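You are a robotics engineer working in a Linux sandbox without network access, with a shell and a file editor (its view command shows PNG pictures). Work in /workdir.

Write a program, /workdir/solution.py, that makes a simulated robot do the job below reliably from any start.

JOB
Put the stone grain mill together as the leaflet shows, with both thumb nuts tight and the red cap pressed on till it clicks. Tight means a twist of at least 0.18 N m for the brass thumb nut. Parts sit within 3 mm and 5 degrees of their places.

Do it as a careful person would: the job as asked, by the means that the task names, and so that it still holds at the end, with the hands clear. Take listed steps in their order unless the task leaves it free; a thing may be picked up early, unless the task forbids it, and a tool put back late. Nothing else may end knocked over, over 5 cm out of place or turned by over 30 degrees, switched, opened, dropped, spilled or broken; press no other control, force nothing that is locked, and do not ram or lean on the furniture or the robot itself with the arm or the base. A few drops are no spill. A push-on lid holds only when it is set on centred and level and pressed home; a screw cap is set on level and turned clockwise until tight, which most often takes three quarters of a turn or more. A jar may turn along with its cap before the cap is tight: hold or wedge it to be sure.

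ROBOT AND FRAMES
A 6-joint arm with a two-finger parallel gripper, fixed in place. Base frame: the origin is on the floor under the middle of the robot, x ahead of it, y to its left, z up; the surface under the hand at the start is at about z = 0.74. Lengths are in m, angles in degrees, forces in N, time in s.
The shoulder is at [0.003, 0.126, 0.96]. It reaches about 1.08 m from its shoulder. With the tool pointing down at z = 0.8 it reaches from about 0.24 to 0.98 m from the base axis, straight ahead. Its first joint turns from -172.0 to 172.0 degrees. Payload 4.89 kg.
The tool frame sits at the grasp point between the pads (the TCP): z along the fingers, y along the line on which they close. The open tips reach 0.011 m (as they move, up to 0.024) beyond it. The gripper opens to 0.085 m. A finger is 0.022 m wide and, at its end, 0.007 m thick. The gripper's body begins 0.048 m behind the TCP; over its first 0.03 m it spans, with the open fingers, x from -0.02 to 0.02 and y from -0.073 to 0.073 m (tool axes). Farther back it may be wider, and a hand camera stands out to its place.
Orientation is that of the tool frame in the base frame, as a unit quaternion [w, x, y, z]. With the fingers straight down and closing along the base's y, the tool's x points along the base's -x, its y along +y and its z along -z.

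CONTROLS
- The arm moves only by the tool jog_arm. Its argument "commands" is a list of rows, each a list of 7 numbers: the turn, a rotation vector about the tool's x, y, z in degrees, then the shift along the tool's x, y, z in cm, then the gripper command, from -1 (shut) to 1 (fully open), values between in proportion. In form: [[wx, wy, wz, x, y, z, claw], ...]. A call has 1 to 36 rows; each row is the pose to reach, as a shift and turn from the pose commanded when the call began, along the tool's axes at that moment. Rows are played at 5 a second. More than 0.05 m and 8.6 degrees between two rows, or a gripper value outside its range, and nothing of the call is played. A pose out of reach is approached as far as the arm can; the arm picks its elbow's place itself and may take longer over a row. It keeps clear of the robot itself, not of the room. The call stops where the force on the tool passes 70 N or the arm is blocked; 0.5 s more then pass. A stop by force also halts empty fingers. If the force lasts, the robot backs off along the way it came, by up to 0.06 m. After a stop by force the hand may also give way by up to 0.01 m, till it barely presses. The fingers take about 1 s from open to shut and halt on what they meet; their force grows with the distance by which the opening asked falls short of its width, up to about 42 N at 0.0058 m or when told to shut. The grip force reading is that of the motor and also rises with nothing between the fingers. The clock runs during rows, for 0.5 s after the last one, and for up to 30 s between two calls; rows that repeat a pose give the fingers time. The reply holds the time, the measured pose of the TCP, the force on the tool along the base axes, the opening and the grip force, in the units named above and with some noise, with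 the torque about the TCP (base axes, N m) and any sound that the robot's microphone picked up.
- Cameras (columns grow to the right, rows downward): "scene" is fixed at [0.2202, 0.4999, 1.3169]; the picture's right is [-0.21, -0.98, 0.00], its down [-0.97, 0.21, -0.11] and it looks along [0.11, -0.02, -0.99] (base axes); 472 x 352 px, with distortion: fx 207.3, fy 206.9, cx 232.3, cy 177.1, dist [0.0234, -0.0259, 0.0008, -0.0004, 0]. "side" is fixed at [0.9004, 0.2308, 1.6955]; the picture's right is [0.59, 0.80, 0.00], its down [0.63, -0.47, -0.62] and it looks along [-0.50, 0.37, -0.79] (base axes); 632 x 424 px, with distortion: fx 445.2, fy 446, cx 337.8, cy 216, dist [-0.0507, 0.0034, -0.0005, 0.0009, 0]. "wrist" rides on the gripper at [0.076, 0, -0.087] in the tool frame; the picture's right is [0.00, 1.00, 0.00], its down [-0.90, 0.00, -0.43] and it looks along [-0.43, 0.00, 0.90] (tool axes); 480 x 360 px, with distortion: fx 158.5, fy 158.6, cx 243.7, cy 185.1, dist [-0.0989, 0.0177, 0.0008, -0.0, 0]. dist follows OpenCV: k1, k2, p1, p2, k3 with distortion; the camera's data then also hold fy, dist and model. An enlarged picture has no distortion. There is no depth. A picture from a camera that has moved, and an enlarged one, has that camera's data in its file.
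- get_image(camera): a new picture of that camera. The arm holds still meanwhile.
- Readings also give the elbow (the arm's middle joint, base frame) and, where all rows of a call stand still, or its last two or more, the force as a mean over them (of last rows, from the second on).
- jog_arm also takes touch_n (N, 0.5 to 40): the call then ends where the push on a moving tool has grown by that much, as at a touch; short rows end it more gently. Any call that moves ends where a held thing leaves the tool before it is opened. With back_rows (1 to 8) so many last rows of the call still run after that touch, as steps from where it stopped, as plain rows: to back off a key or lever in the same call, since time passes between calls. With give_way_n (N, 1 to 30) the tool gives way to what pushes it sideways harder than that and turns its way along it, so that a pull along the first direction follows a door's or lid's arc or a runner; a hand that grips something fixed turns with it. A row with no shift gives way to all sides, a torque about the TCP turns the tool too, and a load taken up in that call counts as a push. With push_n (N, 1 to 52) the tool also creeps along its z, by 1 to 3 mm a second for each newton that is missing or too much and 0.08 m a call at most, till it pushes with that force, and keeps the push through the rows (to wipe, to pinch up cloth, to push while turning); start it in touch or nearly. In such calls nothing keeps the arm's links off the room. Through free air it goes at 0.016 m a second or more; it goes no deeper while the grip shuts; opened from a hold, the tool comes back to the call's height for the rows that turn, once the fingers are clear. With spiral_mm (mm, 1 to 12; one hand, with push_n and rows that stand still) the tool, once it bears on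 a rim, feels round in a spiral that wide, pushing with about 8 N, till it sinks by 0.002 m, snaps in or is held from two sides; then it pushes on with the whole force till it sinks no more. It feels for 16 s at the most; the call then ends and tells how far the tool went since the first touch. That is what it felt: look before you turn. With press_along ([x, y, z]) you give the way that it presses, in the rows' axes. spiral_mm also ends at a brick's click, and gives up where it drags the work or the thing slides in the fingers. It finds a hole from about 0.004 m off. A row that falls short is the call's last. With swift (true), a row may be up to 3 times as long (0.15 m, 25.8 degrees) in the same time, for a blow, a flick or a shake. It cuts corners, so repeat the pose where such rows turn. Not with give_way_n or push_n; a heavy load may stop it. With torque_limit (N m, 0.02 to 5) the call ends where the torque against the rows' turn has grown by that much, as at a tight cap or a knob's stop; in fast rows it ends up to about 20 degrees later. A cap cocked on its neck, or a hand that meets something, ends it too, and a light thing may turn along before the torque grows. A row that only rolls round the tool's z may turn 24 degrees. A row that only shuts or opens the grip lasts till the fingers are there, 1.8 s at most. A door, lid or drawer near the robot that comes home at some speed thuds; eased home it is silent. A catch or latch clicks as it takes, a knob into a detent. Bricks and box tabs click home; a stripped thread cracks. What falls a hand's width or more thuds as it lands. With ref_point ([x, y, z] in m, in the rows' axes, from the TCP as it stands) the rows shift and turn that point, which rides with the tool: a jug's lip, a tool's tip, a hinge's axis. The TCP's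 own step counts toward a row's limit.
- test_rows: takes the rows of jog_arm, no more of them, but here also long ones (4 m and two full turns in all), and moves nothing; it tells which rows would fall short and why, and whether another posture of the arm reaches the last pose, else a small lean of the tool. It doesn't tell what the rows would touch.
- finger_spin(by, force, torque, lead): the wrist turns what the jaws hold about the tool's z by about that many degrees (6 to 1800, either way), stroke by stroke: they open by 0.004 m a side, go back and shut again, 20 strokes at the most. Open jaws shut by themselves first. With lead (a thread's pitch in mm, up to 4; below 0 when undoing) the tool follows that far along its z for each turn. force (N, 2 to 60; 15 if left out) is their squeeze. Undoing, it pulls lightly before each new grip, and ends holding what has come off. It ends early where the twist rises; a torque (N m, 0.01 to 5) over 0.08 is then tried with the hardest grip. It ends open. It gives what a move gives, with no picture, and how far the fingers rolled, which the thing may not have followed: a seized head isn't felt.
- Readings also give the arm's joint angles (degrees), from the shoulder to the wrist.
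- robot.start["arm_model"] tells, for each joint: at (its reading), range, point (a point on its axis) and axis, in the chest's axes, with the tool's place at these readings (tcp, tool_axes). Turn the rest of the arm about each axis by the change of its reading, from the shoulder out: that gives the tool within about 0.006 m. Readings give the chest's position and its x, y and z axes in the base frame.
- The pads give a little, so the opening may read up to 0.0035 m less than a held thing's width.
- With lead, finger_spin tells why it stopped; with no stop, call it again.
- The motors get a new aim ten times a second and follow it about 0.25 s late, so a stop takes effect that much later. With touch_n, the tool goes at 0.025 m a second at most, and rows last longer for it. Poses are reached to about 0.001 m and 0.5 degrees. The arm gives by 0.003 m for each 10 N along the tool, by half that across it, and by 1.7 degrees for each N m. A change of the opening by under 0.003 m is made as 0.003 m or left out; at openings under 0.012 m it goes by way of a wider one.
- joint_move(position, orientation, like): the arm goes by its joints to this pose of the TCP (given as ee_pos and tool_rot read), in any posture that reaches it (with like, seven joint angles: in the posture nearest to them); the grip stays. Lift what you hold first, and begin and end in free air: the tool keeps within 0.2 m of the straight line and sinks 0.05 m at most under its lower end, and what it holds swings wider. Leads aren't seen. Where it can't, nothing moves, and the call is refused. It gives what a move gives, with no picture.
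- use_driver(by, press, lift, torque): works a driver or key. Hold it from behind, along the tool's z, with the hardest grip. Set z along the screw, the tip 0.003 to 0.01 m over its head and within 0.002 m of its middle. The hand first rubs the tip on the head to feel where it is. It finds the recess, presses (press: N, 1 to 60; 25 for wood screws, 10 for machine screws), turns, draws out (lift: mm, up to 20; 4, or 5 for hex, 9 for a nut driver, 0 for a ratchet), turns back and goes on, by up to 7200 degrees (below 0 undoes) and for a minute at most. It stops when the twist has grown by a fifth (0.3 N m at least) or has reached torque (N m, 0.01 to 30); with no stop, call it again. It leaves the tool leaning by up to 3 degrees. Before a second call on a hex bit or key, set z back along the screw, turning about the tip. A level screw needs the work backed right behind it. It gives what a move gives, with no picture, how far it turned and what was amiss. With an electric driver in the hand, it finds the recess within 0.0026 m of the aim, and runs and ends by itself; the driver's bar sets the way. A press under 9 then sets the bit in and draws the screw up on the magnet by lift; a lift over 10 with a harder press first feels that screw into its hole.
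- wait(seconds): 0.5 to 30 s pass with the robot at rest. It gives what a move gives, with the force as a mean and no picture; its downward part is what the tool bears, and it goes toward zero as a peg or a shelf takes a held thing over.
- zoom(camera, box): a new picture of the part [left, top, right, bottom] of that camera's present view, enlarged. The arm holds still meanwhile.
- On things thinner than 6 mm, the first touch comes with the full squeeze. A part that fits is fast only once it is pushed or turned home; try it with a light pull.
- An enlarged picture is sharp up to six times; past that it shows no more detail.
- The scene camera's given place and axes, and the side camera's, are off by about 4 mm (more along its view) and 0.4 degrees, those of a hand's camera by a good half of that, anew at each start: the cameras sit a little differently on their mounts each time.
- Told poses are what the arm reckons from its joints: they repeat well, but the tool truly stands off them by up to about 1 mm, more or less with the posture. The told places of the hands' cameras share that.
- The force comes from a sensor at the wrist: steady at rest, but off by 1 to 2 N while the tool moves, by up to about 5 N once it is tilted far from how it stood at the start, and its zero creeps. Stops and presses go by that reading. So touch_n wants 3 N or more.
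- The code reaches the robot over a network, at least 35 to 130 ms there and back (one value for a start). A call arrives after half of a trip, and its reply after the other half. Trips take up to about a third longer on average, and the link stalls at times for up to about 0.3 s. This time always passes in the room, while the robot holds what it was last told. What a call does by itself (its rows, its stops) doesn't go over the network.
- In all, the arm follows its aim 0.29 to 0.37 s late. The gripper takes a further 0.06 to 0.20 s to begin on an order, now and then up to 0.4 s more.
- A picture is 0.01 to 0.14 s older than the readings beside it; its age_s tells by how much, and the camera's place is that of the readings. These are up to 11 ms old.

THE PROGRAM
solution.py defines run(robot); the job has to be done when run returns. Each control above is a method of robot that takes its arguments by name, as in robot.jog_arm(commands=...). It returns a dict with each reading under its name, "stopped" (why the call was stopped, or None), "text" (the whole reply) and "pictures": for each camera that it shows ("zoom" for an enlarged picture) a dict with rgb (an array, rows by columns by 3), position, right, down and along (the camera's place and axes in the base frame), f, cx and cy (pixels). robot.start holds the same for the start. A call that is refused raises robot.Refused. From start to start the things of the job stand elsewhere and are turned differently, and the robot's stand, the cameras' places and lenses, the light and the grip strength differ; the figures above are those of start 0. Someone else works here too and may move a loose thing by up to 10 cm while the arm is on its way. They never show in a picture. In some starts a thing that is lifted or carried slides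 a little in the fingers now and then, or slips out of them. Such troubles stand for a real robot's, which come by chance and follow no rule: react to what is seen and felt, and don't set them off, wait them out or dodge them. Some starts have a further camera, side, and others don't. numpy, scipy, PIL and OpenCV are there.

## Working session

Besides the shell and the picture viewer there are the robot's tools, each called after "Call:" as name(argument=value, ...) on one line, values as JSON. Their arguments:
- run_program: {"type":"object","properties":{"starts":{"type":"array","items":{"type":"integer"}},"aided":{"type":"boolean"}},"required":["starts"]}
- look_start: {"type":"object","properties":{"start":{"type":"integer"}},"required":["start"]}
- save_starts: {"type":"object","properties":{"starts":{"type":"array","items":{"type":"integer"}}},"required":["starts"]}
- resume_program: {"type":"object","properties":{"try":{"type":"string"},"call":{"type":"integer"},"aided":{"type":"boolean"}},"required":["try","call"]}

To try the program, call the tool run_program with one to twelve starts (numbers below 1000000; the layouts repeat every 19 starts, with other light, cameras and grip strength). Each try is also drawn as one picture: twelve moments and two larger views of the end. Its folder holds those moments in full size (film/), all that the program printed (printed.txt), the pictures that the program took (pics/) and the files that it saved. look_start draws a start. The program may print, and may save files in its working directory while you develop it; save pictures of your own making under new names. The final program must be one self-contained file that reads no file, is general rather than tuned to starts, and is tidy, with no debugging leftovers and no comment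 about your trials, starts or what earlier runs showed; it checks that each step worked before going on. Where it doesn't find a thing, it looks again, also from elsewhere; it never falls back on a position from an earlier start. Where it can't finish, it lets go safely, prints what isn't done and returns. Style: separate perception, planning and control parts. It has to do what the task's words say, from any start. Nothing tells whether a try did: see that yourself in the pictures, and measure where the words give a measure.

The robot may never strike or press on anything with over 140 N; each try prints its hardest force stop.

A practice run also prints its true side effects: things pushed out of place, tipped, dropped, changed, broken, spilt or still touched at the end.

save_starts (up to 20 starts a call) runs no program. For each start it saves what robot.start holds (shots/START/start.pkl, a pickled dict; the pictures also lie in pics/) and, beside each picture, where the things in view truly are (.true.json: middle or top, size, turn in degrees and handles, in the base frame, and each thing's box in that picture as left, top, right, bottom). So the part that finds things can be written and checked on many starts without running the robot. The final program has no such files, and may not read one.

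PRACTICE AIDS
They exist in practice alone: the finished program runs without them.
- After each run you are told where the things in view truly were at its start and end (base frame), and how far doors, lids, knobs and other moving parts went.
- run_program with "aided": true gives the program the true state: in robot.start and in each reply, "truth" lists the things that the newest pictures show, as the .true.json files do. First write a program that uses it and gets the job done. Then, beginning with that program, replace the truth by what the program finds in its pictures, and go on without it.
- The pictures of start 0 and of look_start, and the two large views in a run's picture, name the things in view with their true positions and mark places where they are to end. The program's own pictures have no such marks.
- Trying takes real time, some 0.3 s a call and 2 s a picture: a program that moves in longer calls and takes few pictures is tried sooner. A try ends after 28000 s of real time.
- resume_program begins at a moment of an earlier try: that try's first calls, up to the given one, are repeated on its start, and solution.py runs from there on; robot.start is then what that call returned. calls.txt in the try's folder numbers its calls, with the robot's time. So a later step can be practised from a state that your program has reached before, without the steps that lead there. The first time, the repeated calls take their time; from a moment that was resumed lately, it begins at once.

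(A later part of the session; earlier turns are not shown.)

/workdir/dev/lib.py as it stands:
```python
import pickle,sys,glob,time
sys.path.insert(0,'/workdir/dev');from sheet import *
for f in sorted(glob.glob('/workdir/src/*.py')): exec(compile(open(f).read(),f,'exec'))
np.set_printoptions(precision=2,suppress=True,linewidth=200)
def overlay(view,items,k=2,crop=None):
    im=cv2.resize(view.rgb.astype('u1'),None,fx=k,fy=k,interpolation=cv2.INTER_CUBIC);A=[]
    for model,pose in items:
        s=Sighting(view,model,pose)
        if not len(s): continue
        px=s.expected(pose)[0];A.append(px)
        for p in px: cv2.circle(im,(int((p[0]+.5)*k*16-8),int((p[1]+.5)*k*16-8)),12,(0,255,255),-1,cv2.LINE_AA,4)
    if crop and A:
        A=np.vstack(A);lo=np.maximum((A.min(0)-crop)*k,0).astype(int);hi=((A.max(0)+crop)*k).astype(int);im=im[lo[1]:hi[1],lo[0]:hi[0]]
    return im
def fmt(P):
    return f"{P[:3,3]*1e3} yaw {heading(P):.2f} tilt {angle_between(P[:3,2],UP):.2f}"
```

```bash
cd /workdir; cat src/g_planner.py src/h_arm.py
```

```text
# ======================================================================================
# Planning: the leaflet's steps, and how to hold each part and get it to its place
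# ======================================================================================

class Step(namedtuple("Step", "model x y z entry guide drop", defaults=(STAND, 0))):
    """One step of the leaflet, in mm in the stand's frame: the part and its place, the height at which it first
    meets the mill, the part that guides it there, and how far above its place it has to be let go."""

    @property
    def place(self):
        return shift(self.x * MM, self.y * MM, self.z * MM)

    @property
    def focus(self):
        """The middle of what has to be seen to line the part up."""
        heights = {DRAWER: 40, BUSH: PLATE, BED: PLATE, SPINDLE: 73, CASING: PLATE, HOPPER: 119, BRIDGE: POST_TOP}
        return np.array([self.x, -70 if self.model is DRAWER else 0, heights.get(self.model, self.entry - 10)]) * MM

    @property
    def radius(self):
        return {DRAWER: 60, BUSH: 40, BED: 60, CASING: 70, HOPPER: 65, BRIDGE: 85}.get(self.model, 25) * MM


SPINDLE_TOP = 222
STEPS = (
    Step(DRAWER, 0, -25, 8, PLATE),
    Step(BUSH, 0, 0, 48, PLATE),
    Step(BED, 0, 0, 62, 74),
    Step(SPINDLE, 0, 0, 54, 82, BUSH),
    Step(RING, 0, 0, 74, SPINDLE_TOP, SPINDLE, 9.5),
    Step(RUNNER, 0, 0, 83, SPINDLE_TOP, SPINDLE),
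    Step(CASING, 0, 0, 62, SPINDLE_TOP),
    Step(HOPPER, 0, 0, 115, SPINDLE_TOP, CASING),
    *[Step(SLEEVE, x, 0, 122, POST_TOP) for x in POSTS],
    Step(BRIDGE, 0, 0, 172, SPINDLE_TOP),
    *[Step(NUT, x, 0, 184, POST_TOP) for x in POSTS],
    Step(CRANK, 0, 0, 184, SPINDLE_TOP, SPINDLE),
    Step(CAP, 0, 0, 212, SPINDLE_TOP, SPINDLE),
)
# How far from home the flour catcher is let go, and how far out its front is level with the stand's.
DRAWER_LET_GO, DRAWER_MOUTH = 37 * MM, 88.2 * MM


def drawer_entry(home):
    """Poses that bring the flour catcher's front into its narrow opening: one lower corner goes in first,
    is laid on the floor and then against the wall, and the rest is swung in after it."""
    corner = np.array([34, 43.2, 0]) * MM
    stages = ((-2.5, -6, 2.5, 4.5, 4), (-2.5, 3, 2.5, 4.5, 4), (-2.5, 3, -0.8, 4.5, 4), (-2.5, 4.2, -0.8, 0, 4),
              (1.8, 4.2, -0.5, 0, 4), (1.8, 4.2, -0.5, 0, 0), (0, 10, 0.8, 0, 0), (0, 7, 0.8, 0, 0))
    return [home @ shift(x * MM, y * MM - DRAWER_MOUTH, z * MM) @ about(corner, turn("z", yaw) @ turn("x", pitch))
            for x, y, z, pitch, yaw in stages]



class Hold:
    """Where the pads take a part, in mm in its frame: from above and closing along y, but turned by yaw and roll.

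    Their corners may reach `depth` below the centre and, for a part that lies on its side, `aside` beside it.
    """

    def __init__(self, x, y, z, width, depth, yaw=0, roll=0, aside=None, cost=0.0):
        self.at = shift(x * MM, y * MM, z * MM) @ turn("z", yaw) @ turn("x", roll)
        self.width, self.depth, self.aside, self.cost = width * MM, depth * MM, aside and aside * MM, cost
        self.wide = min(self.width + 13 * MM, OPEN)
        self.loose = min(self.width + 9 * MM, OPEN)

    def grips(self, lean):
        """The two tool poses, in the part's frame, that take it with a lean about the line of closing."""
        sin, cos = abs(np.sin(lean * DEGREE)), np.cos(lean * DEGREE)
        across = np.linspace(-1, 1, 45) * PAD_HALF_WIDTH
        inset = (self.depth - sin * (PAD_HALF_WIDTH - across)) / cos
        if self.aside:
            inset = np.minimum(inset, (self.aside - cos * (PAD_HALF_WIDTH + across)) / sin)
        best = np.argmax(np.minimum(inset, PAD_HALF_WIDTH - np.abs(across)) - 0.01 * np.abs(across))
        anchor = shift(np.sign(lean) * across[best], 0, inset[best] - tip_reach(self.width))
        return [self.at @ turn("z", yaw) @ turn("y", 180 + lean) @ anchor for yaw in (0, 180)]

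    def centred(self, thing, tool):
        """The pose that a thing takes as the fingers close on it."""
        pose = min(thing.model.turned(thing.pose), key=lambda pose: norm((pose @ self.at - tool)[:3, 3]))
        return shift(*-carry(inv(tool) @ pose, self.at[:3, 3])[1] * tool[:3, 1]) @ pose

    @property
    def leans(self):
        return (35, -35, 45, -45, 55, -55) if self.aside else (0, 8, -8, 16, -16, 25, -25, 32, -38, 40, 48)


HOLDS = {
    STAND: [Hold(x, 0, 108, 17.8, 12, yaw) for x in POSTS for yaw in (0, 90)],
    DRAWER: [Hold(0, -31, 24, 67.4, 14, yaw=90)],
    BUSH: [Hold(0, 0, 20.5, 28, 5)],
    BED: [Hold(0, 0, 12, 59.6, 6.5), *[Hold(0, 0, 12, 71.6, 6.5, yaw, cost=0.1) for yaw in (90, 55, 125)]],
    SPINDLE: [Hold(0, 0, 145, 9.8, 14)],
    RING: [Hold(0, 0, 6.2, 24.8, 4.8)],
    RUNNER: [Hold(0, 0, 26, 29.2, 6.5, yaw) for yaw in (0, 45, 90, 135)],
    CASING: [Hold(0, 44.75, 50, 10, 8)],
    HOPPER: [Hold(0, 49, 47, 3, 6)],
    SLEEVE: [Hold(0, 0, 41, 17.8, 9)],
    BRIDGE: [Hold(0, 0, 7, 28, 5)],
    NUT: [Hold(0, 0, 10, 27.6, 5)],
    CRANK: [Hold(24, 0, 24, 12.8, 2.5), Hold(89, 0, 50, 25.1, 14, yaw=90, aside=11, cost=0.3),
            *[Hold(x, 0, 24.1, 6.3, 8, roll=roll, cost=x / 500) for x in (55, 35) for roll in (90, -90)]],
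    CAP: [Hold(0, 0, 8, 23.8, 5)],
}


@lru_cache(maxsize=None)
def grips_for(model):
    """(cost, hold, tool pose in the part's frame) for all the ways to take a part, the handiest first."""
    options = []
    for hold in HOLDS[model]:
        sides = (0,) if model.period < 360 and not hold.at[:2, 3].any() else (0, 0.3 * (model is DRAWER))
        options += [(hold.cost + side + max(lean / 100, -lean / 50), hold, grip)
                    for lean in hold.leans for side, grip in zip(sides, hold.grips(lean))
                    if model.body.distance(carry(grip, hand_probes(hold.loose)[0])).min() >= 0]
    return sorted(options, key=lambda option: option[0])


# The poses in which a part may be let go, the shifts from there that lead back out into free air,
# and the things that the part has to keep off on that way.
Seat = namedtuple("Seat", "poses way avoid")
# A tool pose, its cost, and the loose parts that stand in its way.
Reach = namedtuple("Reach", "cost tool blockers")
Transfer = namedtuple("Transfer", "cost hold tool blockers")
OUT_OF_REACH = Reach(np.inf, None, [])


def upwards(height):
    return [z * UP for z in spaced(0, height, 25 * MM)]


class Planner:
    """Chooses grips, places and routes that the arm can reach and that keep clear of the scene."""

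    HOVER, FLIGHT = 50 * MM, 90 * MM

    def __init__(self, kinematics, scene, arm):
        self.kinematics, self.scene, self.arm = kinematics, scene, arm

    def seat(self, step, guide=None):
        """The seat for a step; if a guide other than the stand is given, right on the axis of its top."""
        place = self.scene.stand.pose @ step.place
        if guide and guide.model is not STAND:
            top = carry(guide.pose, guide.model.height * UP)
            place = shift(*top[:2], place[2, 3]) @ turn("z", heading(place))
            if guide.model is SPINDLE:
                place = place @ turn("z", (heading(guide.pose) - heading(place) + 45) % 90 - 45)
        avoid = self.scene.standing(self.scene.board, *self.scene.mill)
        if step.model is DRAWER:
            way = np.array([[0, 0, 0], [0, -25, 0], [7, -48, -6], [-3, -58, 0], [4, -58, -4], [0, -58, 50]]) * MM
            return Seat([place @ shift(0, -DRAWER_LET_GO, 0.8 * MM)], list(way @ place[:3, :3].T), avoid)
        rise = (step.entry + 10 - step.z - step.drop) * MM
        return Seat(step.model.turned(place @ shift(z=step.drop * MM)), upwards(rise), avoid)

    def _best(self, tools, way, checks):
        """The best of some tool poses. Each check names points on the tool, their margins and things to keep off."""
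        tools = np.array([tool for tool in tools if abs(tool[2, 1]) < 0.25 and tool[2, 2] < -0.5])
        if not len(tools):
            return OUT_OF_REACH
        poses = np.array([shift(*offset) @ tools for offset in way]).swapaxes(0, 1)
        joints = self.kinematics.solve(poses.reshape(-1, 4, 4)).reshape(len(tools), len(way), 6)
        costs = self.kinematics.strain(joints.reshape(-1, 6)).reshape(len(tools), -1).max(axis=1)
        costs += 0.1 * angle_between(tools[:, :3, 0], self.arm.pose[:3, 0]).clip(0, 45) / 45
        best = OUT_OF_REACH
        for index in np.argsort(costs + 1e-4 * np.abs(joints[:, 0, 5])):
            cost, blockers = costs[index], []
            links = self.kinematics.chain(joints[index])[1], 65 * MM, self.scene.standing()
            for points, margins, things in [*checks, links]:
                if not cost < best.cost - 0.01:
                    break
                points = points if points.ndim == 3 else carry(poses[index], points)
                gaps = gaps_to(things, points, margins).min(axis=0)
                blockers += [thing for thing, gap in zip(things, gaps) if gap < 0 and thing not in blockers]
                cost += 0.3 * np.sum((1 - gaps / AMPLE).clip(0, 1.2) ** 2) + 2 * np.sum(gaps < 0)
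                if any(thing.bearer or thing not in self.scene.parts for thing in blockers):
                    cost = np.inf
            if cost < best.cost - 0.01:
                best = Reach(cost, tools[index], blockers)
        return best

    def taking(self, thing, hold, grip):
        others = self.scene.standing(thing)
        return self._best([pose @ grip for pose in thing.model.turned(thing.pose)], upwards(self.HOVER),
                          [(*hand_probes(hold.width), others), (*hand_probes(hold.wide), others)])

    def giving(self, thing, hold, grip, seat):
        others = self.scene.standing(thing)
        part = carry(inv(grip), thing.model.body.skin(6 * MM)), 2 * MM, [t for t in seat.avoid if t is not thing]
        return self._best([pose @ grip for pose in seat.poses], seat.way,
                          [(*hand_probes(hold.width), others), (*hand_probes(hold.loose), others), part])

    def transfer(self, thing, seat):
        """The best way to take a thing so that it can be put in the seat; None if there is none."""
        best = Transfer(np.inf, None, None, [])
        for penalty, hold, grip in grips_for(thing.model):
            if penalty > best.cost:
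                break
            take = self.taking(thing, hold, grip)
            give = self.giving(thing, hold, grip, seat) if penalty + take.cost < best.cost else OUT_OF_REACH
            if penalty + take.cost + give.cost < best.cost:
                best = Transfer(penalty + take.cost + give.cost, hold, take.tool, take.blockers + give.blockers)
        return best if best.hold else None

    def pushing(self, step):
        """The tool pose in which the shut fingertips rest against the knob of the flour catcher when it is home."""
        knob = self.scene.stand.pose @ step.place @ shift(0, -62 * MM, 18.5 * MM)
        tools = [knob @ grip for grip in Hold(0, -11, 0, 0, 5, yaw=90).grips(0)]
        way = [out * -knob[:3, 1] + up * UP for out, up in ((0, 0), (DRAWER_LET_GO + 6 * MM, 0), (6 * MM, self.HOVER))]
        return self._best(tools, way, [(*hand_probes(0), self.scene.standing(self.scene.parts[0]))]).tool

    def parkings(self, thing):
        """Free places where a part may wait, the roomiest first."""
        scene, model = self.scene, thing.model
        avoid = scene.standing(scene.board, thing)
        if scene.parts[0].bearer is not scene.stand and model is not DRAWER:
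            avoid.append(Thing(CORRIDOR))
            avoid[-1].put(scene.stand.pose)
        if model in (SPINDLE, CRANK):
            hole = scene.holder.pose @ (shift(z=4 * MM) if model is SPINDLE else shift(56.2 * MM, 0, 1.5 * MM))
            yield Seat([hole @ turn("z", yaw) for yaw in range(0, 360, 15)], upwards(30 * MM),
                       [other for other in avoid if other is not scene.holder])
        if model is SPINDLE:
            return
        rests = model.rests[1:] if model is CRANK else model.rests[:1]
        inside = BOARD.body.high[:2] - 0.6 * model.body.radius - 10 * MM
        spots = carry(scene.board.pose, grid(spaced(-inside[0], inside[0], 0.02), spaced(-inside[1], inside[1], 0.02), [0]))
        room = np.min([body.distance(spots + 10 * MM * UP, 0.2, pose)
                       for body, pose in solids_of(other for other in avoid if other is not scene.table)], axis=0)
        merit = np.minimum(room - model.body.radius, 0.05) - 0.03 * norm(spots - thing.middle, axis=1)
        merit -= 0.15 * np.abs(norm((spots - self.kinematics.root)[:, :2], axis=1) - 0.58)
        for _ in range(8):
            spot = spots[np.argmax(merit)]
            merit[norm(spots - spot, axis=1) < 0.05] = -np.inf
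            yield Seat([shift(*spot) @ turn("z", yaw) @ shift(*-carry(rest, model.body.middle) * [1, 1, 0]) @ rest
                        for rest in rests for yaw in range(0, 360, 15)], upwards(25 * MM), avoid)

    def detour(self, thing, goal=None):
        """A waiting place that a thing can be taken to and, if a goal is given, taken on from; None if there is none."""
        goals = [goal, next(self.parkings(thing))] if thing.model is CRANK else [goal]
        for parking in self.parkings(thing):
            single = [parking._replace(poses=[pose]) for pose in parking.poses]
            for seat in single if goal and thing.model.period else [parking]:
                there = self.transfer(thing, seat)
                if there and not there.blockers and (not goal or self._leads_on(thing, seat.poses[0], goals)):
                    return seat
        return None

    def _leads_on(self, thing, pose, goals):
        here, thing.local = thing.local, pose
        onward = [self.transfer(thing, goal) for goal in goals]
        thing.local = here
        return any(transfer and transfer.cost < 2 for transfer in onward)

    def _probes(self, opening, held):
        points, margins = hand_probes(opening)
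        if held:
            skin = carry(held.local, held.model.body.skin(8 * MM))
            points, margins = np.vstack([points, skin]), np.r_[margins, np.full(len(skin), MM)]
        return points, margins

    def _gaps(self, poses, probes):
        things = self.scene.standing()
        links = self.kinematics.chain(self.kinematics.solve(poses))[1]
        return np.minimum(gaps_to(things, carry(poses, probes[0]), probes[1]), gaps_to(things, links, 65 * MM))

    def reachable(self, poses):
        return np.isfinite(self.kinematics.strain(self.kinematics.solve(poses)))

    def raised(self, pose, rise):
        """The pose higher up, and as much nearer or farther as the arm's reach asks; None if that's no help."""
        inwards = unit((self.kinematics.root - pose[:3, 3]) * [1, 1, 0])
        poses = np.array([shift(*rise * UP + pull * inwards) @ pose for pull in sorted(spaced(-0.3, 0.3, 0.015), key=abs)])
        return next(iter(poses[self.reachable(poses)]), None) if rise > 0 else pose

    def route(self, start, goal, opening, held):
        """Rows that lead from one tool pose to another clear of everything; None if no such way is found."""
        probes = self._probes(opening, held)
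        ends = np.array([start, goal])
        if np.isnan(self.kinematics.solve(ends)).any():
            return None
        needed = np.minimum(self._gaps(ends, probes).min(axis=0), AMPLE) - 2 * MM
        lowest = carry(ends, probes[0])[..., 2].min(axis=1) - self.scene.ground
        near = norm((start - goal)[:2, 3]) < 0.12 and angle_between(start[:3, 0], goal[:3, 0]) < 30
        for level in [-1, lowest.max()] * bool(near) + list(self.FLIGHT + 0.04 * np.arange(8)):
            vias = [start, self.raised(start, level - lowest[0]), self.raised(goal, level - lowest[1]), goal]
            if any(via is None for via in vias):
                continue
            legs = [self.kinematics.sweep(*pair) for pair in zip(vias, vias[1:]) if pair[0] is not pair[1]]
            poses = np.vstack(legs)
            if self.reachable(poses[1:]).all() and (self._gaps(poses, probes) > needed).all():
                return [row for leg in legs for row in leg + leg[-1:]]
        return None

    def viewpoint(self, target, height, way, down):
        """A tool pose from whose camera the target lies along about that way, with `down` down in the picture."""
        outwards = unit((target - self.kinematics.root) * [1, 1, 0])
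        for pull in (0, 0.15, 0.3, 0.5, 0.75, 1.1):
            z = unit(way + pull * outwards)
            y = unit(np.cross(down, z))
            for roll in (0, 20, -20, 45, -45, 90, -90):
                pose = np.eye(4)
                pose[:3, :3] = np.c_[np.cross(y, z), y, z]
                pose = pose @ turn("z", roll) @ turn("y", 9)
                pose[:3, 3] = target + z * height / z[2] - pose[:3, :3] @ CAMERA_IN_HAND
                if self.reachable([pose])[0]:
                    return pose
        return None

    def outlooks(self, tool, opening, held, thing, focus, radius):
        """Up to two poses near the tool's, turned like it and apart from each other, that show a thing round a focus."""
        offsets = np.array([[reach * np.cos(angle), reach * np.sin(angle), rise] for rise in (0.005, 0.04, 0.09, 0.17)
                            for reach, count in ((0, 1), (0.025, 8), (0.055, 8), (0.095, 8), (0.15, 8))
                            for angle in np.linspace(0, 2 * np.pi, count, endpoint=False)])
        poses = np.array([shift(*offset) @ tool for offset in offsets])
        usable = self.reachable(poses)
        usable[usable] = self._gaps(poses[usable], self._probes(opening, held)).min(axis=1, initial=AMPLE) > 3 * MM
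        points = carry(thing.pose, np.vstack([edge[0] for edge in thing.model.edges]))
        points = points[norm(points - focus, axis=1) < radius][::2]
        merit = np.full(len(poses), -np.inf)
        for index in np.flatnonzero(usable):
            lens = poses[index] @ LENS
            bodies = [(hand_body(opening), poses[index]), *self.scene.hiding(self.scene.holder)]
            bodies += [(held.model.body, poses[index] @ held.local)] if held else []
            hidden = np.any([body.hides(carry(inv(at), points), carry(inv(at), lens[:3, 3])) for body, at in bodies], axis=0)
            aside = angle_between(focus - lens[:3, 3], lens[:3, 2])
            merit[index] = 1 - hidden.mean() - 1.5 * norm(offsets[index]) - max(aside - 36, 0) / 20
        best = np.argmax(merit)
        sight = unit(focus - carry(poses[best], CAMERA_IN_HAND))
        second = merit + 6 * np.minimum(norm(np.cross(offsets - offsets[best], sight), axis=1), 0.045)
        return [poses[index] for index in dict.fromkeys((np.argmax(second), best)) if usable[index]]
# ======================================================================================
# Control: the arm and its camera
# ======================================================================================

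class Arm:
    """Follows poses. It keeps the latest readings, the pose last commanded and the opening last asked."""

    # The smallest shift and turn that the arm makes along and about the tool's axes.
    NOTCH, TURN_NOTCH = 0.78 * MM, 0.45 * DEGREE

    def __init__(self, robot):
        self.robot, self.reading = robot, robot.start
        self.aim, self.opening = self.pose, OPEN
        self.lens = robot.start["pictures"]["wrist"]
        self.mount = inv(self.pose) @ camera_pose(self.lens)

    @property
    def pose(self):
        pose = shift(*self.reading["ee_pos"])
        pose[:3, :3] = Rotation.from_quat(np.roll(self.reading["tool_rot"], -1)).as_matrix()
        return pose

    @property
    def width(self):
        return self.reading["grip_width"]

    @property
    def force(self):
        return np.array(self.reading.get("mean force", self.reading["ft_force"]))

    def _row(self, pose):
        step = step_between(self.aim, pose)
        return [*(step[3:] / DEGREE).tolist(), *(step[:3] * 100).tolist(), float(2 * self.opening / OPEN - 1)]

    def follow(self, poses, rest=2, **guard):
        """Move through the poses and rest there for some rows; False if the move was stopped on the way."""
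        for first in range(0, len(poses), 36 - rest):
            rows = poses[first:first + 36 - rest]
            rows += rows[-1:] * (rest if first + len(rows) == len(poses) else 0)
            self.reading = self.robot.jog_arm(commands=[self._row(pose) for pose in rows], **guard)
            if self.reading["stopped"] or norm((self.pose - rows[-1])[:3, 3]) > 0.02:
                self.aim = self.pose
                return False
            self.aim = rows[-1]
        return True

    def glide(self, goal, gap=0.03, **options):
        return self.follow(straight(self.aim, goal, gap), **options)

    def slide(self, offset, gap=15 * MM, **options):
        return self.glide(shift(*offset) @ self.aim, gap, **options)

    def trim(self, goal, point):
        """From very near the goal, bring a point that rides with the tool as close to its place as the arm can."""
        for may_turn in (True, False, False):
            turning = np.round(step_between(self.pose, goal)[3:] / self.TURN_NOTCH) * self.TURN_NOTCH * may_turn
            miss = carry(inv(self.pose) @ goal, point) - carry(nudge([0, 0, 0, *turning]), point)
            step = np.r_[np.round(miss / self.NOTCH) * self.NOTCH, turning]
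            if not step.any():
                break
            self.follow([self.aim @ nudge(step)])
        self.aim = self.pose

    def set_opening(self, opening):
        if opening != self.opening:
            self.opening = opening
            self.follow([self.aim], rest=4)

    def spin(self, **turning):
        self.reading = self.robot.finger_spin(**turning)
        self.aim, self.opening = self.pose, self.width
        return self.reading["text"]

    def picture(self, point, radius):
        """An enlarged picture from the hand's camera that takes in a ball around the point."""
        x, y, depth = carry(inv(self.pose @ self.mount), point)
        half = max(radius / max(depth, 0.03), 0.19) * np.array([4 / 3, 1])
        corners = np.array([x, y]) / max(depth, 0.03) + [-half, half]
        squares = np.minimum(np.sum(corners ** 2, axis=1, keepdims=True), 4)
        corners *= 1 + self.lens["dist"][0] * squares + self.lens["dist"][1] * squares ** 2
        low, high = corners * self.lens["f"] + [self.lens["cx"], self.lens["cy"]]
        size = np.array(self.lens["rgb"].shape[1::-1])
        span = np.minimum(high - low, size)
        low = np.clip(low, 0, size - span)
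        picture = self.robot.zoom(camera="wrist", box=np.r_[low, low + span].astype(int).tolist())["pictures"]["zoom"]
        # The camera's place is reckoned from the TCP's, so that the two agree in every posture.
        return {**picture, "position": self.pose[:3, 3] - camera_pose(picture)[:3, :3] @ inv(self.mount)[:3, 3]}
```

```bash
cd /workdir; cat src/i_worker.py src/j_job.py; cat dev/log.py dev/dbg.py
```

```text
# ======================================================================================
# Control: looking, picking up and setting down
# ======================================================================================

class Setback(Exception):
    """Something didn't work, though it may on another try."""


class Worker:
    """The arm at work in the scene."""

    def __init__(self, robot):
        self.arm, self.scene, self.kinematics = Arm(robot), Scene(), Kinematics(robot.start)
        self.planner = Planner(self.kinematics, self.scene, self.arm)
        self.held = self.hold = self.pinch = self.seen = None

    def travel(self, goal):
        rows = self.planner.route(self.arm.pose, goal, self.arm.width, self.held)
        if rows is None:
            raise Setback("no clear way for the arm")
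        self.arm.aim = self.arm.pose
        if not self.arm.follow(rows):
            raise Setback(f"the arm was stopped: {self.arm.reading['stopped']}")

    def look(self, point, radius, at_held=False):
        blockers = [(hand_body(self.arm.width), self.arm.pose)]
        blockers += solids_of([self.held]) if self.held and not at_held else []
        return View(self.arm.picture(point, radius), self.scene.camera, blockers)

    def look_from_above(self, spots, height, radius):
        """Views of (target, way of looking, direction that is down in the picture) spots, as far as they can be had."""
        views = []
        for target, way, down in spots:
            pose = self.planner.viewpoint(target, height, way, down)
            if pose is not None and self.planner.route(self.arm.pose, pose, self.arm.width, self.held):
                self.travel(pose)
                views.append(self.look(target, radius))
        return views

    def look_around(self, target, yaws, height, radius):
        outwards = unit((target - self.kinematics.root) * [1, 1, 0])
        downs = [carry(turn("z", yaw), outwards) for yaw in yaws]
        return self.look_from_above([(target, unit(-UP - 0.35 * np.cos(2.8 * index + 1) * down), down)
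                                     for index, down in enumerate(downs)], height, radius)

    def sweep_board(self, offset=0.0):
        board = self.scene.board.pose
        rows = [([-0.3, -0.1, 0.1, 0.3], -0.05, 0.4, 0.21), ([0.27, 0, -0.27], 0.13, 0.45, 0.28)]
        return [view for places, y, height, radius in rows for view in self.look_from_above(
            [(carry(board, np.array([x + offset, y - offset, 0])), -UP, board[:3, 1]) for x in places], height, radius)]

    def survey(self):
        """Find the board, calibrate the camera on the stand, and find everything else."""
        scene, base, wide = self.scene, self.kinematics.root * [1, 1, 0], []
        outwards = unit((self.arm.pose[:3, 3] - base) * [1, 1, 0])
        self.arm.glide(shift(z=0.06) @ self.arm.pose)
        for yaws in ((35, 0, -35), (-70, -15, 15, 70), (105, -105)):
            if scene.board.missing:
                ways = [carry(turn("z", yaw), outwards) for yaw in yaws]
                wide += self.look_from_above([(base + 0.62 * way + scene.ground * UP, -UP, way) for way in ways], 0.55, 1)
                scene.find_board(wide, base)
        if scene.board.missing:
            raise Setback("the board with the parts isn't found")
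        views = self.sweep_board()
        scene.refit_board(views, 5)
        scene.search(views, [scene.stand])
        if not scene.stand.missing:
            scene.calibrate(self.look_around(scene.stand.middle - 0.02 * UP, (-130, -65, 0, 65, 130), 0.3, 0.115))
        if scene.stand.missing:
            raise Setback("the stand isn't found")
        scene.refit_board(views, 0)
        scene.find_leaflet(views + wide)
        scene.search(views, [scene.holder])
        scene.search(views, scene.missing)

    def find_missing(self):
        """Look for whatever is missing: near its last place, then all over the board, then once more from elsewhere."""
        scene = self.scene
        for thing in scene.missing:
            if thing.missing and thing.local is not None:
                last = thing.middle * [1, 1, 0] + scene.ground * UP
                scene.search(self.look_around(last, (-60, 0, 60), 0.38, 0.22), scene.missing, last)
        for offset in (0.04, -0.04):
            if scene.missing:
                scene.search(self.sweep_board(offset), scene.missing)

    def pick(self, thing, seat):
        """Take a thing so that it can go to the seat, after a close look at it and at what stands round it."""
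        scene, arm, planner = self.scene, self.arm, self.planner
        arm.set_opening(OPEN)
        transfer = planner.transfer(thing, seat)
        focus, radius = carry(thing.pose, transfer.hold.at[:3, 3]), thing.model.body.radius + 15 * MM
        views = []
        for pose in planner.outlooks(shift(z=planner.HOVER) @ transfer.tool, OPEN, None, thing, focus, 2 * radius):
            self.travel(pose)
            views.append(self.look(thing.middle, radius))
        if not views or not scene.confirm(thing, views):
            raise Setback(f"the {thing.model.name} isn't where it was")
        transfer = planner.transfer(thing, seat)
        if transfer is None or transfer.blockers:
            raise Setback(f"no room to take the {thing.model.name}")
        arm.set_opening(transfer.hold.wide)
        self.travel(shift(z=planner.HOVER) @ transfer.tool)
        arm.trim(shift(z=planner.HOVER) @ transfer.tool, 0 * UP)
        scene.review(self.look(thing.middle, 1), thing.middle)
        if scene.missing:
            raise Setback("things aren't where they were")
        arm.glide(transfer.tool, touch_n=3)
        if norm(step_between(arm.pose, transfer.tool)[:3]) > 2.5 * MM:
            raise Setback(f"the fingers met something on their way to the {thing.model.name}")
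        arm.set_opening(0)
        if not -4.5 * MM < arm.width - transfer.hold.width < 2 * MM:
            arm.set_opening(transfer.hold.wide)
            thing.missing = True
            raise Setback(f"the fingers missed the {thing.model.name}")
        self.held, self.hold = thing, transfer.hold
        self.pinch = shift(z=tip_reach(self.hold.width) - 5 * MM) @ turn("y", np.arcsin(-arm.pose[2, 0]) / DEGREE)
        thing.put(transfer.hold.centred(thing, arm.pose), arm)
        self.seen = None
        self.measure_held()
        if not arm.slide(planner.HOVER * UP):
            raise Setback(f"the {thing.model.name} didn't come up")

    def measure_held(self):
        """See how the held part sits in the fingers."""
        thing = self.held
        view = self.look(thing.middle, thing.model.body.radius + 10 * MM, at_held=True)
        pivot = inv(thing.local) @ self.pinch
        others = self.scene.hiding()
        loose = examine(thing.model, thing.pose, [view], [leeway(2, 0.7, 4, 1, 5, 1)], 6 * MM, pivot, others)
        if not loose.edges > 0.4:
            raise Setback(f"the {thing.model.name} isn't seen in the fingers")
        seen = inv(self.arm.pose) @ loose.pose
        if self.seen is not None:
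            moved = Sighting(view, thing.model, loose.pose).apart(loose.pose, self.arm.pose @ self.seen)
            print("SLIDE %.2f" % (moved * 1e3), stepf(self.pinch, seen @ inv(self.seen) @ self.pinch))
            if moved > 0.9 * MM:
                thing.local = seen @ inv(self.seen) @ thing.local
        self.seen = seen
        thing.put(fit(thing.model, thing.pose, [view], leeway(0.7, 0.7, 0.3, 0.4, 0.5, 0.7), 2 * MM, pivot, others)[0], self.arm)

    def let_go(self, bearer=None):
        """Open the fingers a little and lift the hand clear."""
        thing, self.held = self.held, None
        thing.put(thing.pose, bearer)
        self.arm.set_opening(self.hold.loose)

    def tool_for(self, seat):
        """The tool pose that brings the held part, as it now sits, into the seat."""
        reach = self.planner.giving(self.held, self.hold, inv(self.held.local), seat)
        if reach.tool is None or reach.blockers:
            raise Setback(f"the {self.held.model.name} can't be brought to its place")
        return reach.tool

    def set_down(self, seat):
        """Put the held part down in a waiting place."""
        self.travel(shift(*seat.way[-1]) @ self.tool_for(seat))
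        self.measure_held()
        tool = self.tool_for(seat)
        self.travel(shift(*seat.way[-1]) @ tool)
        self.arm.glide(shift(z=-4 * MM) @ tool, touch_n=3)
        self.let_go()
        self.arm.slide(self.planner.HOVER * UP)
# ======================================================================================
# Control: the job
# ======================================================================================

class Assembler(Worker):
    """Fits the parts to the mill."""

    # Where, in notches of the arm across the way in, a part is tried if it doesn't go in at once.
    PROBES = ((0, 0), (1, 0), (-1, 0), (0, 1), (0, -1), (1, 1), (-1, -1), (1, -1), (-1, 1), (2, 0), (-2, 0), (0, 2), (0, -2))

    def guide_of(self, step):
        return next(thing for thing in self.scene.mill if thing.model is step.guide)

    def line_up(self, step):
        """Look at the mill and at the held part from close by, and give the part's seat as it is then known."""
        scene, planner, held = self.scene, self.planner, self.held
        seat, guide = planner.seat(step), self.guide_of(step)
        mouth = shift(*seat.way[-1]) @ self.tool_for(seat)
        focus, radius = carry(scene.stand.pose, step.focus), step.radius
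        wide, close = [], []
        for pose in planner.outlooks(mouth, self.arm.width, held, guide, focus, radius):
            self.travel(pose)
            wide = wide or [self.look(scene.stand.middle, 0.13)]
            close.append(self.look(focus, radius))
        if not scene.confirm_mill(wide, close, guide):
            raise Setback("the mill isn't where it was")
        self.measure_held()
        return planner.seat(step, guide)

    def feel_in(self, goal, way, across, beyond):
        """Move the held part along the way until it bears, trying a little aside where it catches.

        Gives how far short of the goal it has ended.
        """
        arm, line, caught, probes = self.arm, self.arm.aim, np.inf, iter(self.PROBES)

        def short():
            return (goal - arm.pose)[:3, 3] @ way

        while True:
            arm.slide((short() + beyond) * way, 2 * MM, touch_n=5)
            if short() < 1.5 * MM:
                return short()
            if short() < caught - 2 * MM:
                line, caught, probes = arm.pose, short(), iter(self.PROBES[1:])
            probe = next(probes, None)
            if probe is None:
                return short()
            arm.slide(-2 * MM * way)
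            arm.glide(shift(*arm.NOTCH * np.array(probe) @ across - 2 * MM * way) @ line)

    def lower(self, step):
        """Lower the held part into its place till it bears; how far above the place it has stopped."""
        seat = self.line_up(step)
        tool = self.tool_for(seat)
        mouth = shift(*seat.way[-1] - 5 * MM * UP) @ tool
        self.travel(mouth)
        self.arm.trim(mouth, self.held.local[:3, 3])
        across = np.array([np.cross(tool[:3, 1], UP), tool[:3, 1]])
        return self.feel_in(tool, -UP, across, 0 if step.drop else 3 * MM)

    def fit_part(self, step):
        if self.lower(step) > 2 * MM:
            raise Setback(f"the {step.model.name} doesn't go on")
        self.leave(step)

    def leave(self, step):
        thing = self.held
        self.let_go(self.scene.stand)
        thing.local = step.place @ turn("z", heading(thing.local))
        self.arm.slide(max((step.entry - step.z) * MM, 0.04) * UP)

    def fit_drawer(self, step):
        arm, thing = self.arm, self.held
        seat = self.line_up(step)
        tool, way = self.tool_for(seat), self.scene.stand.pose[:3, 1]
        entry = [pose @ inv(thing.local) for pose in drawer_entry(self.scene.stand.pose @ step.place)]
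        self.travel(shift(*seat.way[-1]) @ tool)
        arm.glide(entry[0], touch_n=5)
        arm.trim(entry[0], carry(thing.local, np.array([34, 43, 0]) * MM))
        arm.follow([row for first, last in zip(entry, entry[1:]) for row in straight(first, last, 2 * MM, 2) + [last] * 2])
        print("ENTRY", arm.force, arm.reading["ft_torque"])
        arm.glide(tool, 3 * MM, touch_n=3)
        print("IN", arm.force, arm.reading["ft_torque"], (tool - arm.pose)[:3, 3] @ way)
        if (tool - arm.pose)[:3, 3] @ way > 20 * MM:
            raise Setback("the flour catcher doesn't go in")
        self.let_go(self.scene.stand)
        arm.slide(self.planner.HOVER * UP)
        arm.set_opening(0)
        push = self.planner.pushing(step)
        self.travel(shift(*-(DRAWER_LET_GO + 6 * MM) * way + 40 * MM * UP) @ push)
        arm.slide(-40 * MM * UP, touch_n=4)
        arm.slide((DRAWER_LET_GO + 8 * MM) * way, 2 * MM, touch_n=3)
        thing.put(self.scene.stand.pose @ step.place, self.scene.stand)
        arm.slide(-6 * MM * way)
        arm.slide(self.planner.HOVER * UP)

    def fit_nut(self, step):
        seat = self.line_up(step)
        tool = self.tool_for(seat)
        mouth = shift(*seat.way[-1] - 5 * MM * UP) @ tool
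        self.travel(mouth)
        self.arm.trim(mouth, self.held.local[:3, 3])
        self.arm.slide(-20 * MM * UP, 1.5 * MM, touch_n=4)
        for _ in range(4):
            print("NUT z", (self.held.pose[2, 3] - self.scene.stand.pose[2, 3]) * 1e3)
            self.arm.spin(by=1800, lead=1.25, torque=0.25)
            if (self.held.pose[2, 3] - self.scene.stand.pose[2, 3]) < (step.z + 1) * MM:
                break
        self.leave(step)

    def fit_cap(self, step):
        seat = self.line_up(step)
        tool = self.tool_for(seat)
        mouth = shift(*seat.way[-1] - 5 * MM * UP) @ tool
        self.travel(mouth)
        self.arm.trim(mouth, self.held.local[:3, 3])
        self.arm.slide(-20 * MM * UP, 1.5 * MM, touch_n=4)
        print("CAP z", (self.held.pose[2, 3] - self.scene.stand.pose[2, 3]) * 1e3)
        self.arm.slide(-20 * MM * UP, 1.5 * MM, touch_n=25)
        print("CAP z", (self.held.pose[2, 3] - self.scene.stand.pose[2, 3]) * 1e3)
        self.arm.slide(MM * UP)
        self.leave(step)

    def fetch(self, step):
        """Pick up a part for the step, first moving what is in its way, or the part itself, to a waiting place."""
        planner = self.planner
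        for _ in range(8):
            seat = planner.seat(step)
            things = [thing for thing in self.scene.loose if thing.model is step.model and not thing.missing]
            if not things:
                raise Setback(f"the {step.model.name} isn't found")
            options = [(planner.transfer(thing, seat), thing) for thing in things]
            transfer, thing = min(options, key=lambda option: option[0].cost if option[0] else np.inf)
            if transfer and not transfer.blockers:
                return self.pick(thing, seat)
            thing = transfer.blockers[0] if transfer else thing
            waiting = planner.detour(thing, None if transfer else seat)
            if waiting is None:
                break
            self.pick(thing, waiting)
            self.set_down(waiting)
        raise Setback(f"no way is found to bring the {step.model.name} to its place")

    def do(self, step):
        for attempt in range(4):
            try:
                self.find_missing()
                if not self.held:
                    self.fetch(step)
                {DRAWER: self.fit_drawer, NUT: self.fit_nut, CAP: self.fit_cap}.get(step.model, self.fit_part)(step)
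                return
            except Setback:
                if attempt == 3 or step.model is DRAWER and self.held:
                    raise
                if self.held and self.arm.width < self.hold.width - 4.5 * MM:
                    thing, self.held = self.held, None
                    thing.put(thing.pose)
                    thing.missing = True
                self.arm.slide(max(0.03, self.scene.ground + 0.24 - self.held.pose[2, 3] if self.held else 0) * UP)


def run(robot):
    assembler = Assembler(robot)
    assembler.survey()
    for step in STEPS:
        assembler.do(step)


# ---------------------------------------------------------------- dev logging
import pickle, time, traceback, re
np.set_printoptions(precision=2, suppress=True, linewidth=200)
W=None; TRUTH={}; NPIC=[0]; OV=[]
TN={'beech mill stand':STAND,'bronze bush':BUSH,'flat-sided bed stone':BED,'steel spindle':SPINDLE,'white spacer ring':RING,'round runner stone':RUNNER,'beech casing':CASING,'copper hopper':HOPPER,'dark bridge bar':BRIDGE,'black crank':CRANK,'flour catcher':DRAWER,'black sleeve':SLEEVE,'brass thumb nut':NUT,'red spindle cap':CAP}
def fmt(P): return f"{P[:3,3]*1e3} yaw {heading(P):.1f} tilt {angle_between(P[:3,2],UP):.1f}"
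def stepf(a,b): return step_between(a,b)*[1e3,1e3,1e3,57.3,57.3,57.3]
class Spy:
    def __init__(s,r): s.r=r; s.start=r.start; s.Refused=r.Refused; s.n=0
    def __getattr__(s,k):
        f=getattr(s.r,k)
        def g(**a):
            o=f(**a); s.n+=1
            if k=='zoom': NPIC[0]=s.n; TRUTH['last']=o.get('truth',[])
            extra={x:y for x,y in a.items() if x!='commands'}
            snd=re.findall(r'[^\n]*(?:sound|click|thud|crack)[^\n]*',o['text'])
            if k not in('zoom',) and (k!='jog_arm' or 'push_n' in a or o.get('stopped') or snd):
                st=o.get('stopped'); st='touch' if st and 'as much as was asked' in st else st
                hp=(inv(W.scene.stand.pose)@shift(*o['ee_pos'])@shift(*W.arm.pose[:3,:3]@W.held.local[:3,3]))[:3,3]*1e3 if W.held else ''
                print(f"    #{s.n} {k[:6]} {list(extra.values())} {st} at{hp} F={np.array(o.get('mean force',o['ft_force']))} T={np.array(o['ft_torque'])} w={o['grip_width']*1e3:.1f} {snd or ''}")
                if k=='finger_spin' or 'spiral_mm' in a: print('      ',o['text'].split('ee_pos')[0].replace('\n',' | ')[:400])
            if k=='jog_arm' and not o.get('stopped'):
                r=a['commands'][-1]; e=stepf(W.arm.aim@nudge(np.r_[np.array(r[3:6])/100,np.array(r[:3])*DEGREE]),shift(*o['ee_pos'])@nudge(np.r_[0,0,0,Rotation.from_quat(np.roll(o['tool_rot'],-1)).as_rotvec()]))
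                if np.abs(e).max()>3 and 'push_n' not in a: print('  SHORT',s.n,len(a['commands']),e,o['text'].replace('\n',' | ')[:900])
            return o
        return g
_examine=examine
QUIET=[0];REV=[0]
def examine(model,pose,views,spreads,*a,**k):
    f=_examine(model,pose,views,spreads,*a,**k)
    if QUIET[0] and REV[0] and f.shown>.4 and f.score<.6: print(f"    review {model.name} e{f.edges:.2f} p{f.paint:.2f} s{f.shown:.2f}")
    if not QUIET[0]:
        print(f"    see {model.name} #{NPIC[0]} e{f.edges:.2f} p{f.paint:.2f} s{f.shown:.2f} d{stepf(pose@shift(*model.body.middle),f.pose@shift(*model.body.middle))}") if model not in LOOKALIKES or a[:1] else 0
        OV.append((NPIC[0],model.name,f.pose,pose,[v.n for v in views]))
    return f
VIEWS={}
def wrap(cls,name,quiet=False,after=None,say=True):
    f=getattr(cls,name)
    def g(self,*a,**k):
        if say: print(f"{name} {[getattr(getattr(x,'model',None),'name','') for x in a if hasattr(x,'model')]} #{W.arm.robot.n} t={W.arm.reading['t']:.0f}")
        QUIET[0]+=quiet; REV[0]=name=='review'
        try: r=f(self,*a,**k)
        except Setback as e:
            if not getattr(e,'said',0): e.said=1; print('!!! SETBACK',e,f'#{W.arm.robot.n}')
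            raise
        finally: QUIET[0]-=quiet
        if after: after(self,r,*a)
        return r
    setattr(cls,name,g)
def a_look(w,v,*a):
    v.n=NPIC[0]; VIEWS[v.n]=(v.told,v.lens,v.rgb.astype('u1'),w.arm.pose,w.arm.width)
def a_survey(w,r): print('  cam',stepf(SAME,w.scene.camera.correction),'stand',fmt(w.scene.stand.pose),'missing',[t.model.name for t in w.scene.missing])
def a_pick(w,r,t,s): print('  held',t.model.name,'w %.1f'%(w.arm.width*1e3),'lean %.0f'%np.degrees(np.arcsin(w.arm.pose[2,0])),'F',w.arm.force)
def a_lower(w,r,st): print('  LOWER',st.model.name,'gap %.1f'%(r*1e3),'in stand',fmt(inv(w.scene.stand.pose)@w.held.pose),'F',w.arm.force)
def a_align(a,r,tool,p):
    if W.held: print('  trim err',(carry(a.pose,p)-carry(tool,p))*1e3,stepf(tool,a.pose)[3:])
def a_do(w,r,st):
    if 'truth' in w.arm.robot.start:
        w.look(w.scene.stand.middle,1); T=TRUTH['last']; S=[t for t in T if 'stand' in t['name']]
        for t in T if S else []:
            d=carry(inv(shift(*S[0]['centre'][:2],S[0]['foot_top_z'][0])@turn('z',S[0]['yaw'])),np.array(t['centre']))*1e3
            if TN.get(t['name']) in (st.model,SPINDLE) and norm(d[:2])<100: print('  TRUE',t['name'],d.round(1),'foot',round((t['foot_top_z'][0]-S[0]['foot_top_z'][0])*1e3),'yaw',t['yaw']-S[0]['yaw'],'tilt',t['tilt'],'| stand',S[0]['centre'],S[0]['yaw'])
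def a_review(sc,r,*a):
    if sc.missing: print('  review missing',[t.model.name for t in sc.missing])
_mh=Worker.measure_held
def mh(w):
    l=w.held.local; _mh(w); T=[t for t in TRUTH['last'] if TN.get(t['name']) is w.held.model and norm(t['centre']-w.held.middle)<.03]
    print('    in hand d',stepf(w.pinch,w.held.local@inv(l)@w.pinch),*[f"true-believed {(w.arm.pose@w.pinch)[:3,:3].T@(t['centre']-w.held.middle)*1e3} tilt {t['tilt']}/{angle_between(w.held.pose[:3,2],UP):.1f}" for t in T])
Worker.measure_held=mh
wrap(Worker,'look',after=a_look,say=False); wrap(Worker,'survey',True,a_survey); _fm=Worker.find_missing
def fm(w):
    if w.scene.missing:
        print('find_missing',[t.model.name for t in w.scene.missing]); QUIET[0]+=1; REV[0]=0; _fm(w); QUIET[0]-=1; print('  still missing',[t.model.name for t in w.scene.missing])
Worker.find_missing=fm
wrap(Worker,'pick',after=a_pick); wrap(Worker,'set_down'); wrap(Scene,'review',True,a_review,False)
wrap(Assembler,'lower',after=a_lower,say=False); wrap(Arm,'trim',after=a_align,say=False); wrap(Assembler,'do',after=a_do)
_init=Worker.__init__
def init(self,robot):
    global W
    W=self; _init(self,robot)
Worker.__init__=init
STATES={}
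def snap(w):
    sc=w.scene; ths=(*sc.fixtures,sc.stand,sc.holder,*sc.parts)
    return dict(things=[(t.local,'stand' if t.bearer is sc.stand else 'arm' if t.bearer else None,t.missing) for t in ths],reading={k:v for k,v in w.arm.reading.items() if k not in('pictures','truth')},aim=w.arm.aim,opening=w.arm.opening,
        pinch=w.pinch,seen=w.seen,hold=HOLDS[w.held.model].index(w.hold) if w.held else None,cam=(sc.camera.correction,sc.camera.board_colour))
for nm in ('do','line_up','pick'):
    def mk(f):
        def g(self,*a,**k):
            STATES[self.arm.robot.n]=snap(self); return f(self,*a,**k)
        return g
    setattr(Assembler,nm,mk(getattr(Assembler,nm)))
_run=run
def run(robot):
    t0=time.time()
    try: _run(Spy(robot))
    except Exception: traceback.print_exc(limit=-2,file=__import__('sys').stdout)
    print('END real %.0f s, cpu %.0f, sim %.0f s, calls %d'%(time.time()-t0,time.process_time(),W.arm.reading['t'],W.arm.robot.n))
    pickle.dump(dict(views={n:(a,b,cv2.imencode('.jpg',c,[1,97])[1],d,e) for n,(a,b,c,d,e) in VIEWS.items()},ov=OV,states={**STATES,'end':snap(W)},start=robot.start,cam=(W.scene.camera.correction,W.scene.camera.board_colour)),open('dbg.pkl','wb'))
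exec(open('/workdir/dev/lib.py').read())
MODELS={m.name:m for m in list(globals().values()) if isinstance(m,Model)}
def loadrun(r):
    D=pickle.load(open(glob.glob(f'/workdir/runs/{r}*/dbg.pkl')[0],'rb'));cam=Camera();cam.correction,cam.board_colour=D['cam'];V={}
    for n,(told,lens,jpg,T,w) in D['views'].items():
        V[n]=View(dict(position=told[:3,3],right=told[:3,0],down=told[:3,1],along=told[:3,2],f=lens[0,0],fy=lens[1,1],cx=lens[0,2],cy=lens[1,2],rgb=cv2.imdecode(jpg,1)),cam,[(hand_body(w),T)]);V[n].tool=T
    return D,V
def restore(D,n):
    class R: start=D['start']
    w=Assembler(R);S=D['states'][n];sc=w.scene
    w.arm.reading,w.arm.aim,w.arm.opening=S['reading'],S['aim'],S['opening'];sc.camera.correction,sc.camera.board_colour=S['cam']
    w.pinch=S.get('pinch');w.seen=S.get('seen')
    for t,(l,b,m) in zip((*sc.fixtures,sc.stand,sc.holder,*sc.parts),S['things']):
        t.local,t.bearer,t.missing=l,{'stand':sc.stand,'arm':w.arm,None:None}[b],m
        if b=='arm': w.held,w.hold=t,HOLDS[t.model][S['hold']]
    return w
def lean_of(tool): return np.degrees(np.arcsin(np.clip(tool[2,0],-1,1)))
if __name__=='__main__' and len(sys.argv)>2 and 'dbg' in sys.argv[0]:
    D,V=loadrun(sys.argv[1]);ns=[n for a in sys.argv[2:] for n in (range(int(a.split('-')[0]),int(a.split('-')[-1])+1)) if n in V]
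    ims=[overlay(V[n],list({name:(MODELS[name],P) for _,name,P,P0,vs in D['ov'] if n in vs}.values())) for n in ns]
    c=3 if len(ns)<=9 else 4
    sheet(ims,'/workdir/m1.png',cols=min(c,len(ns)),size=(1800//c,1350//c),labels=ns)
```

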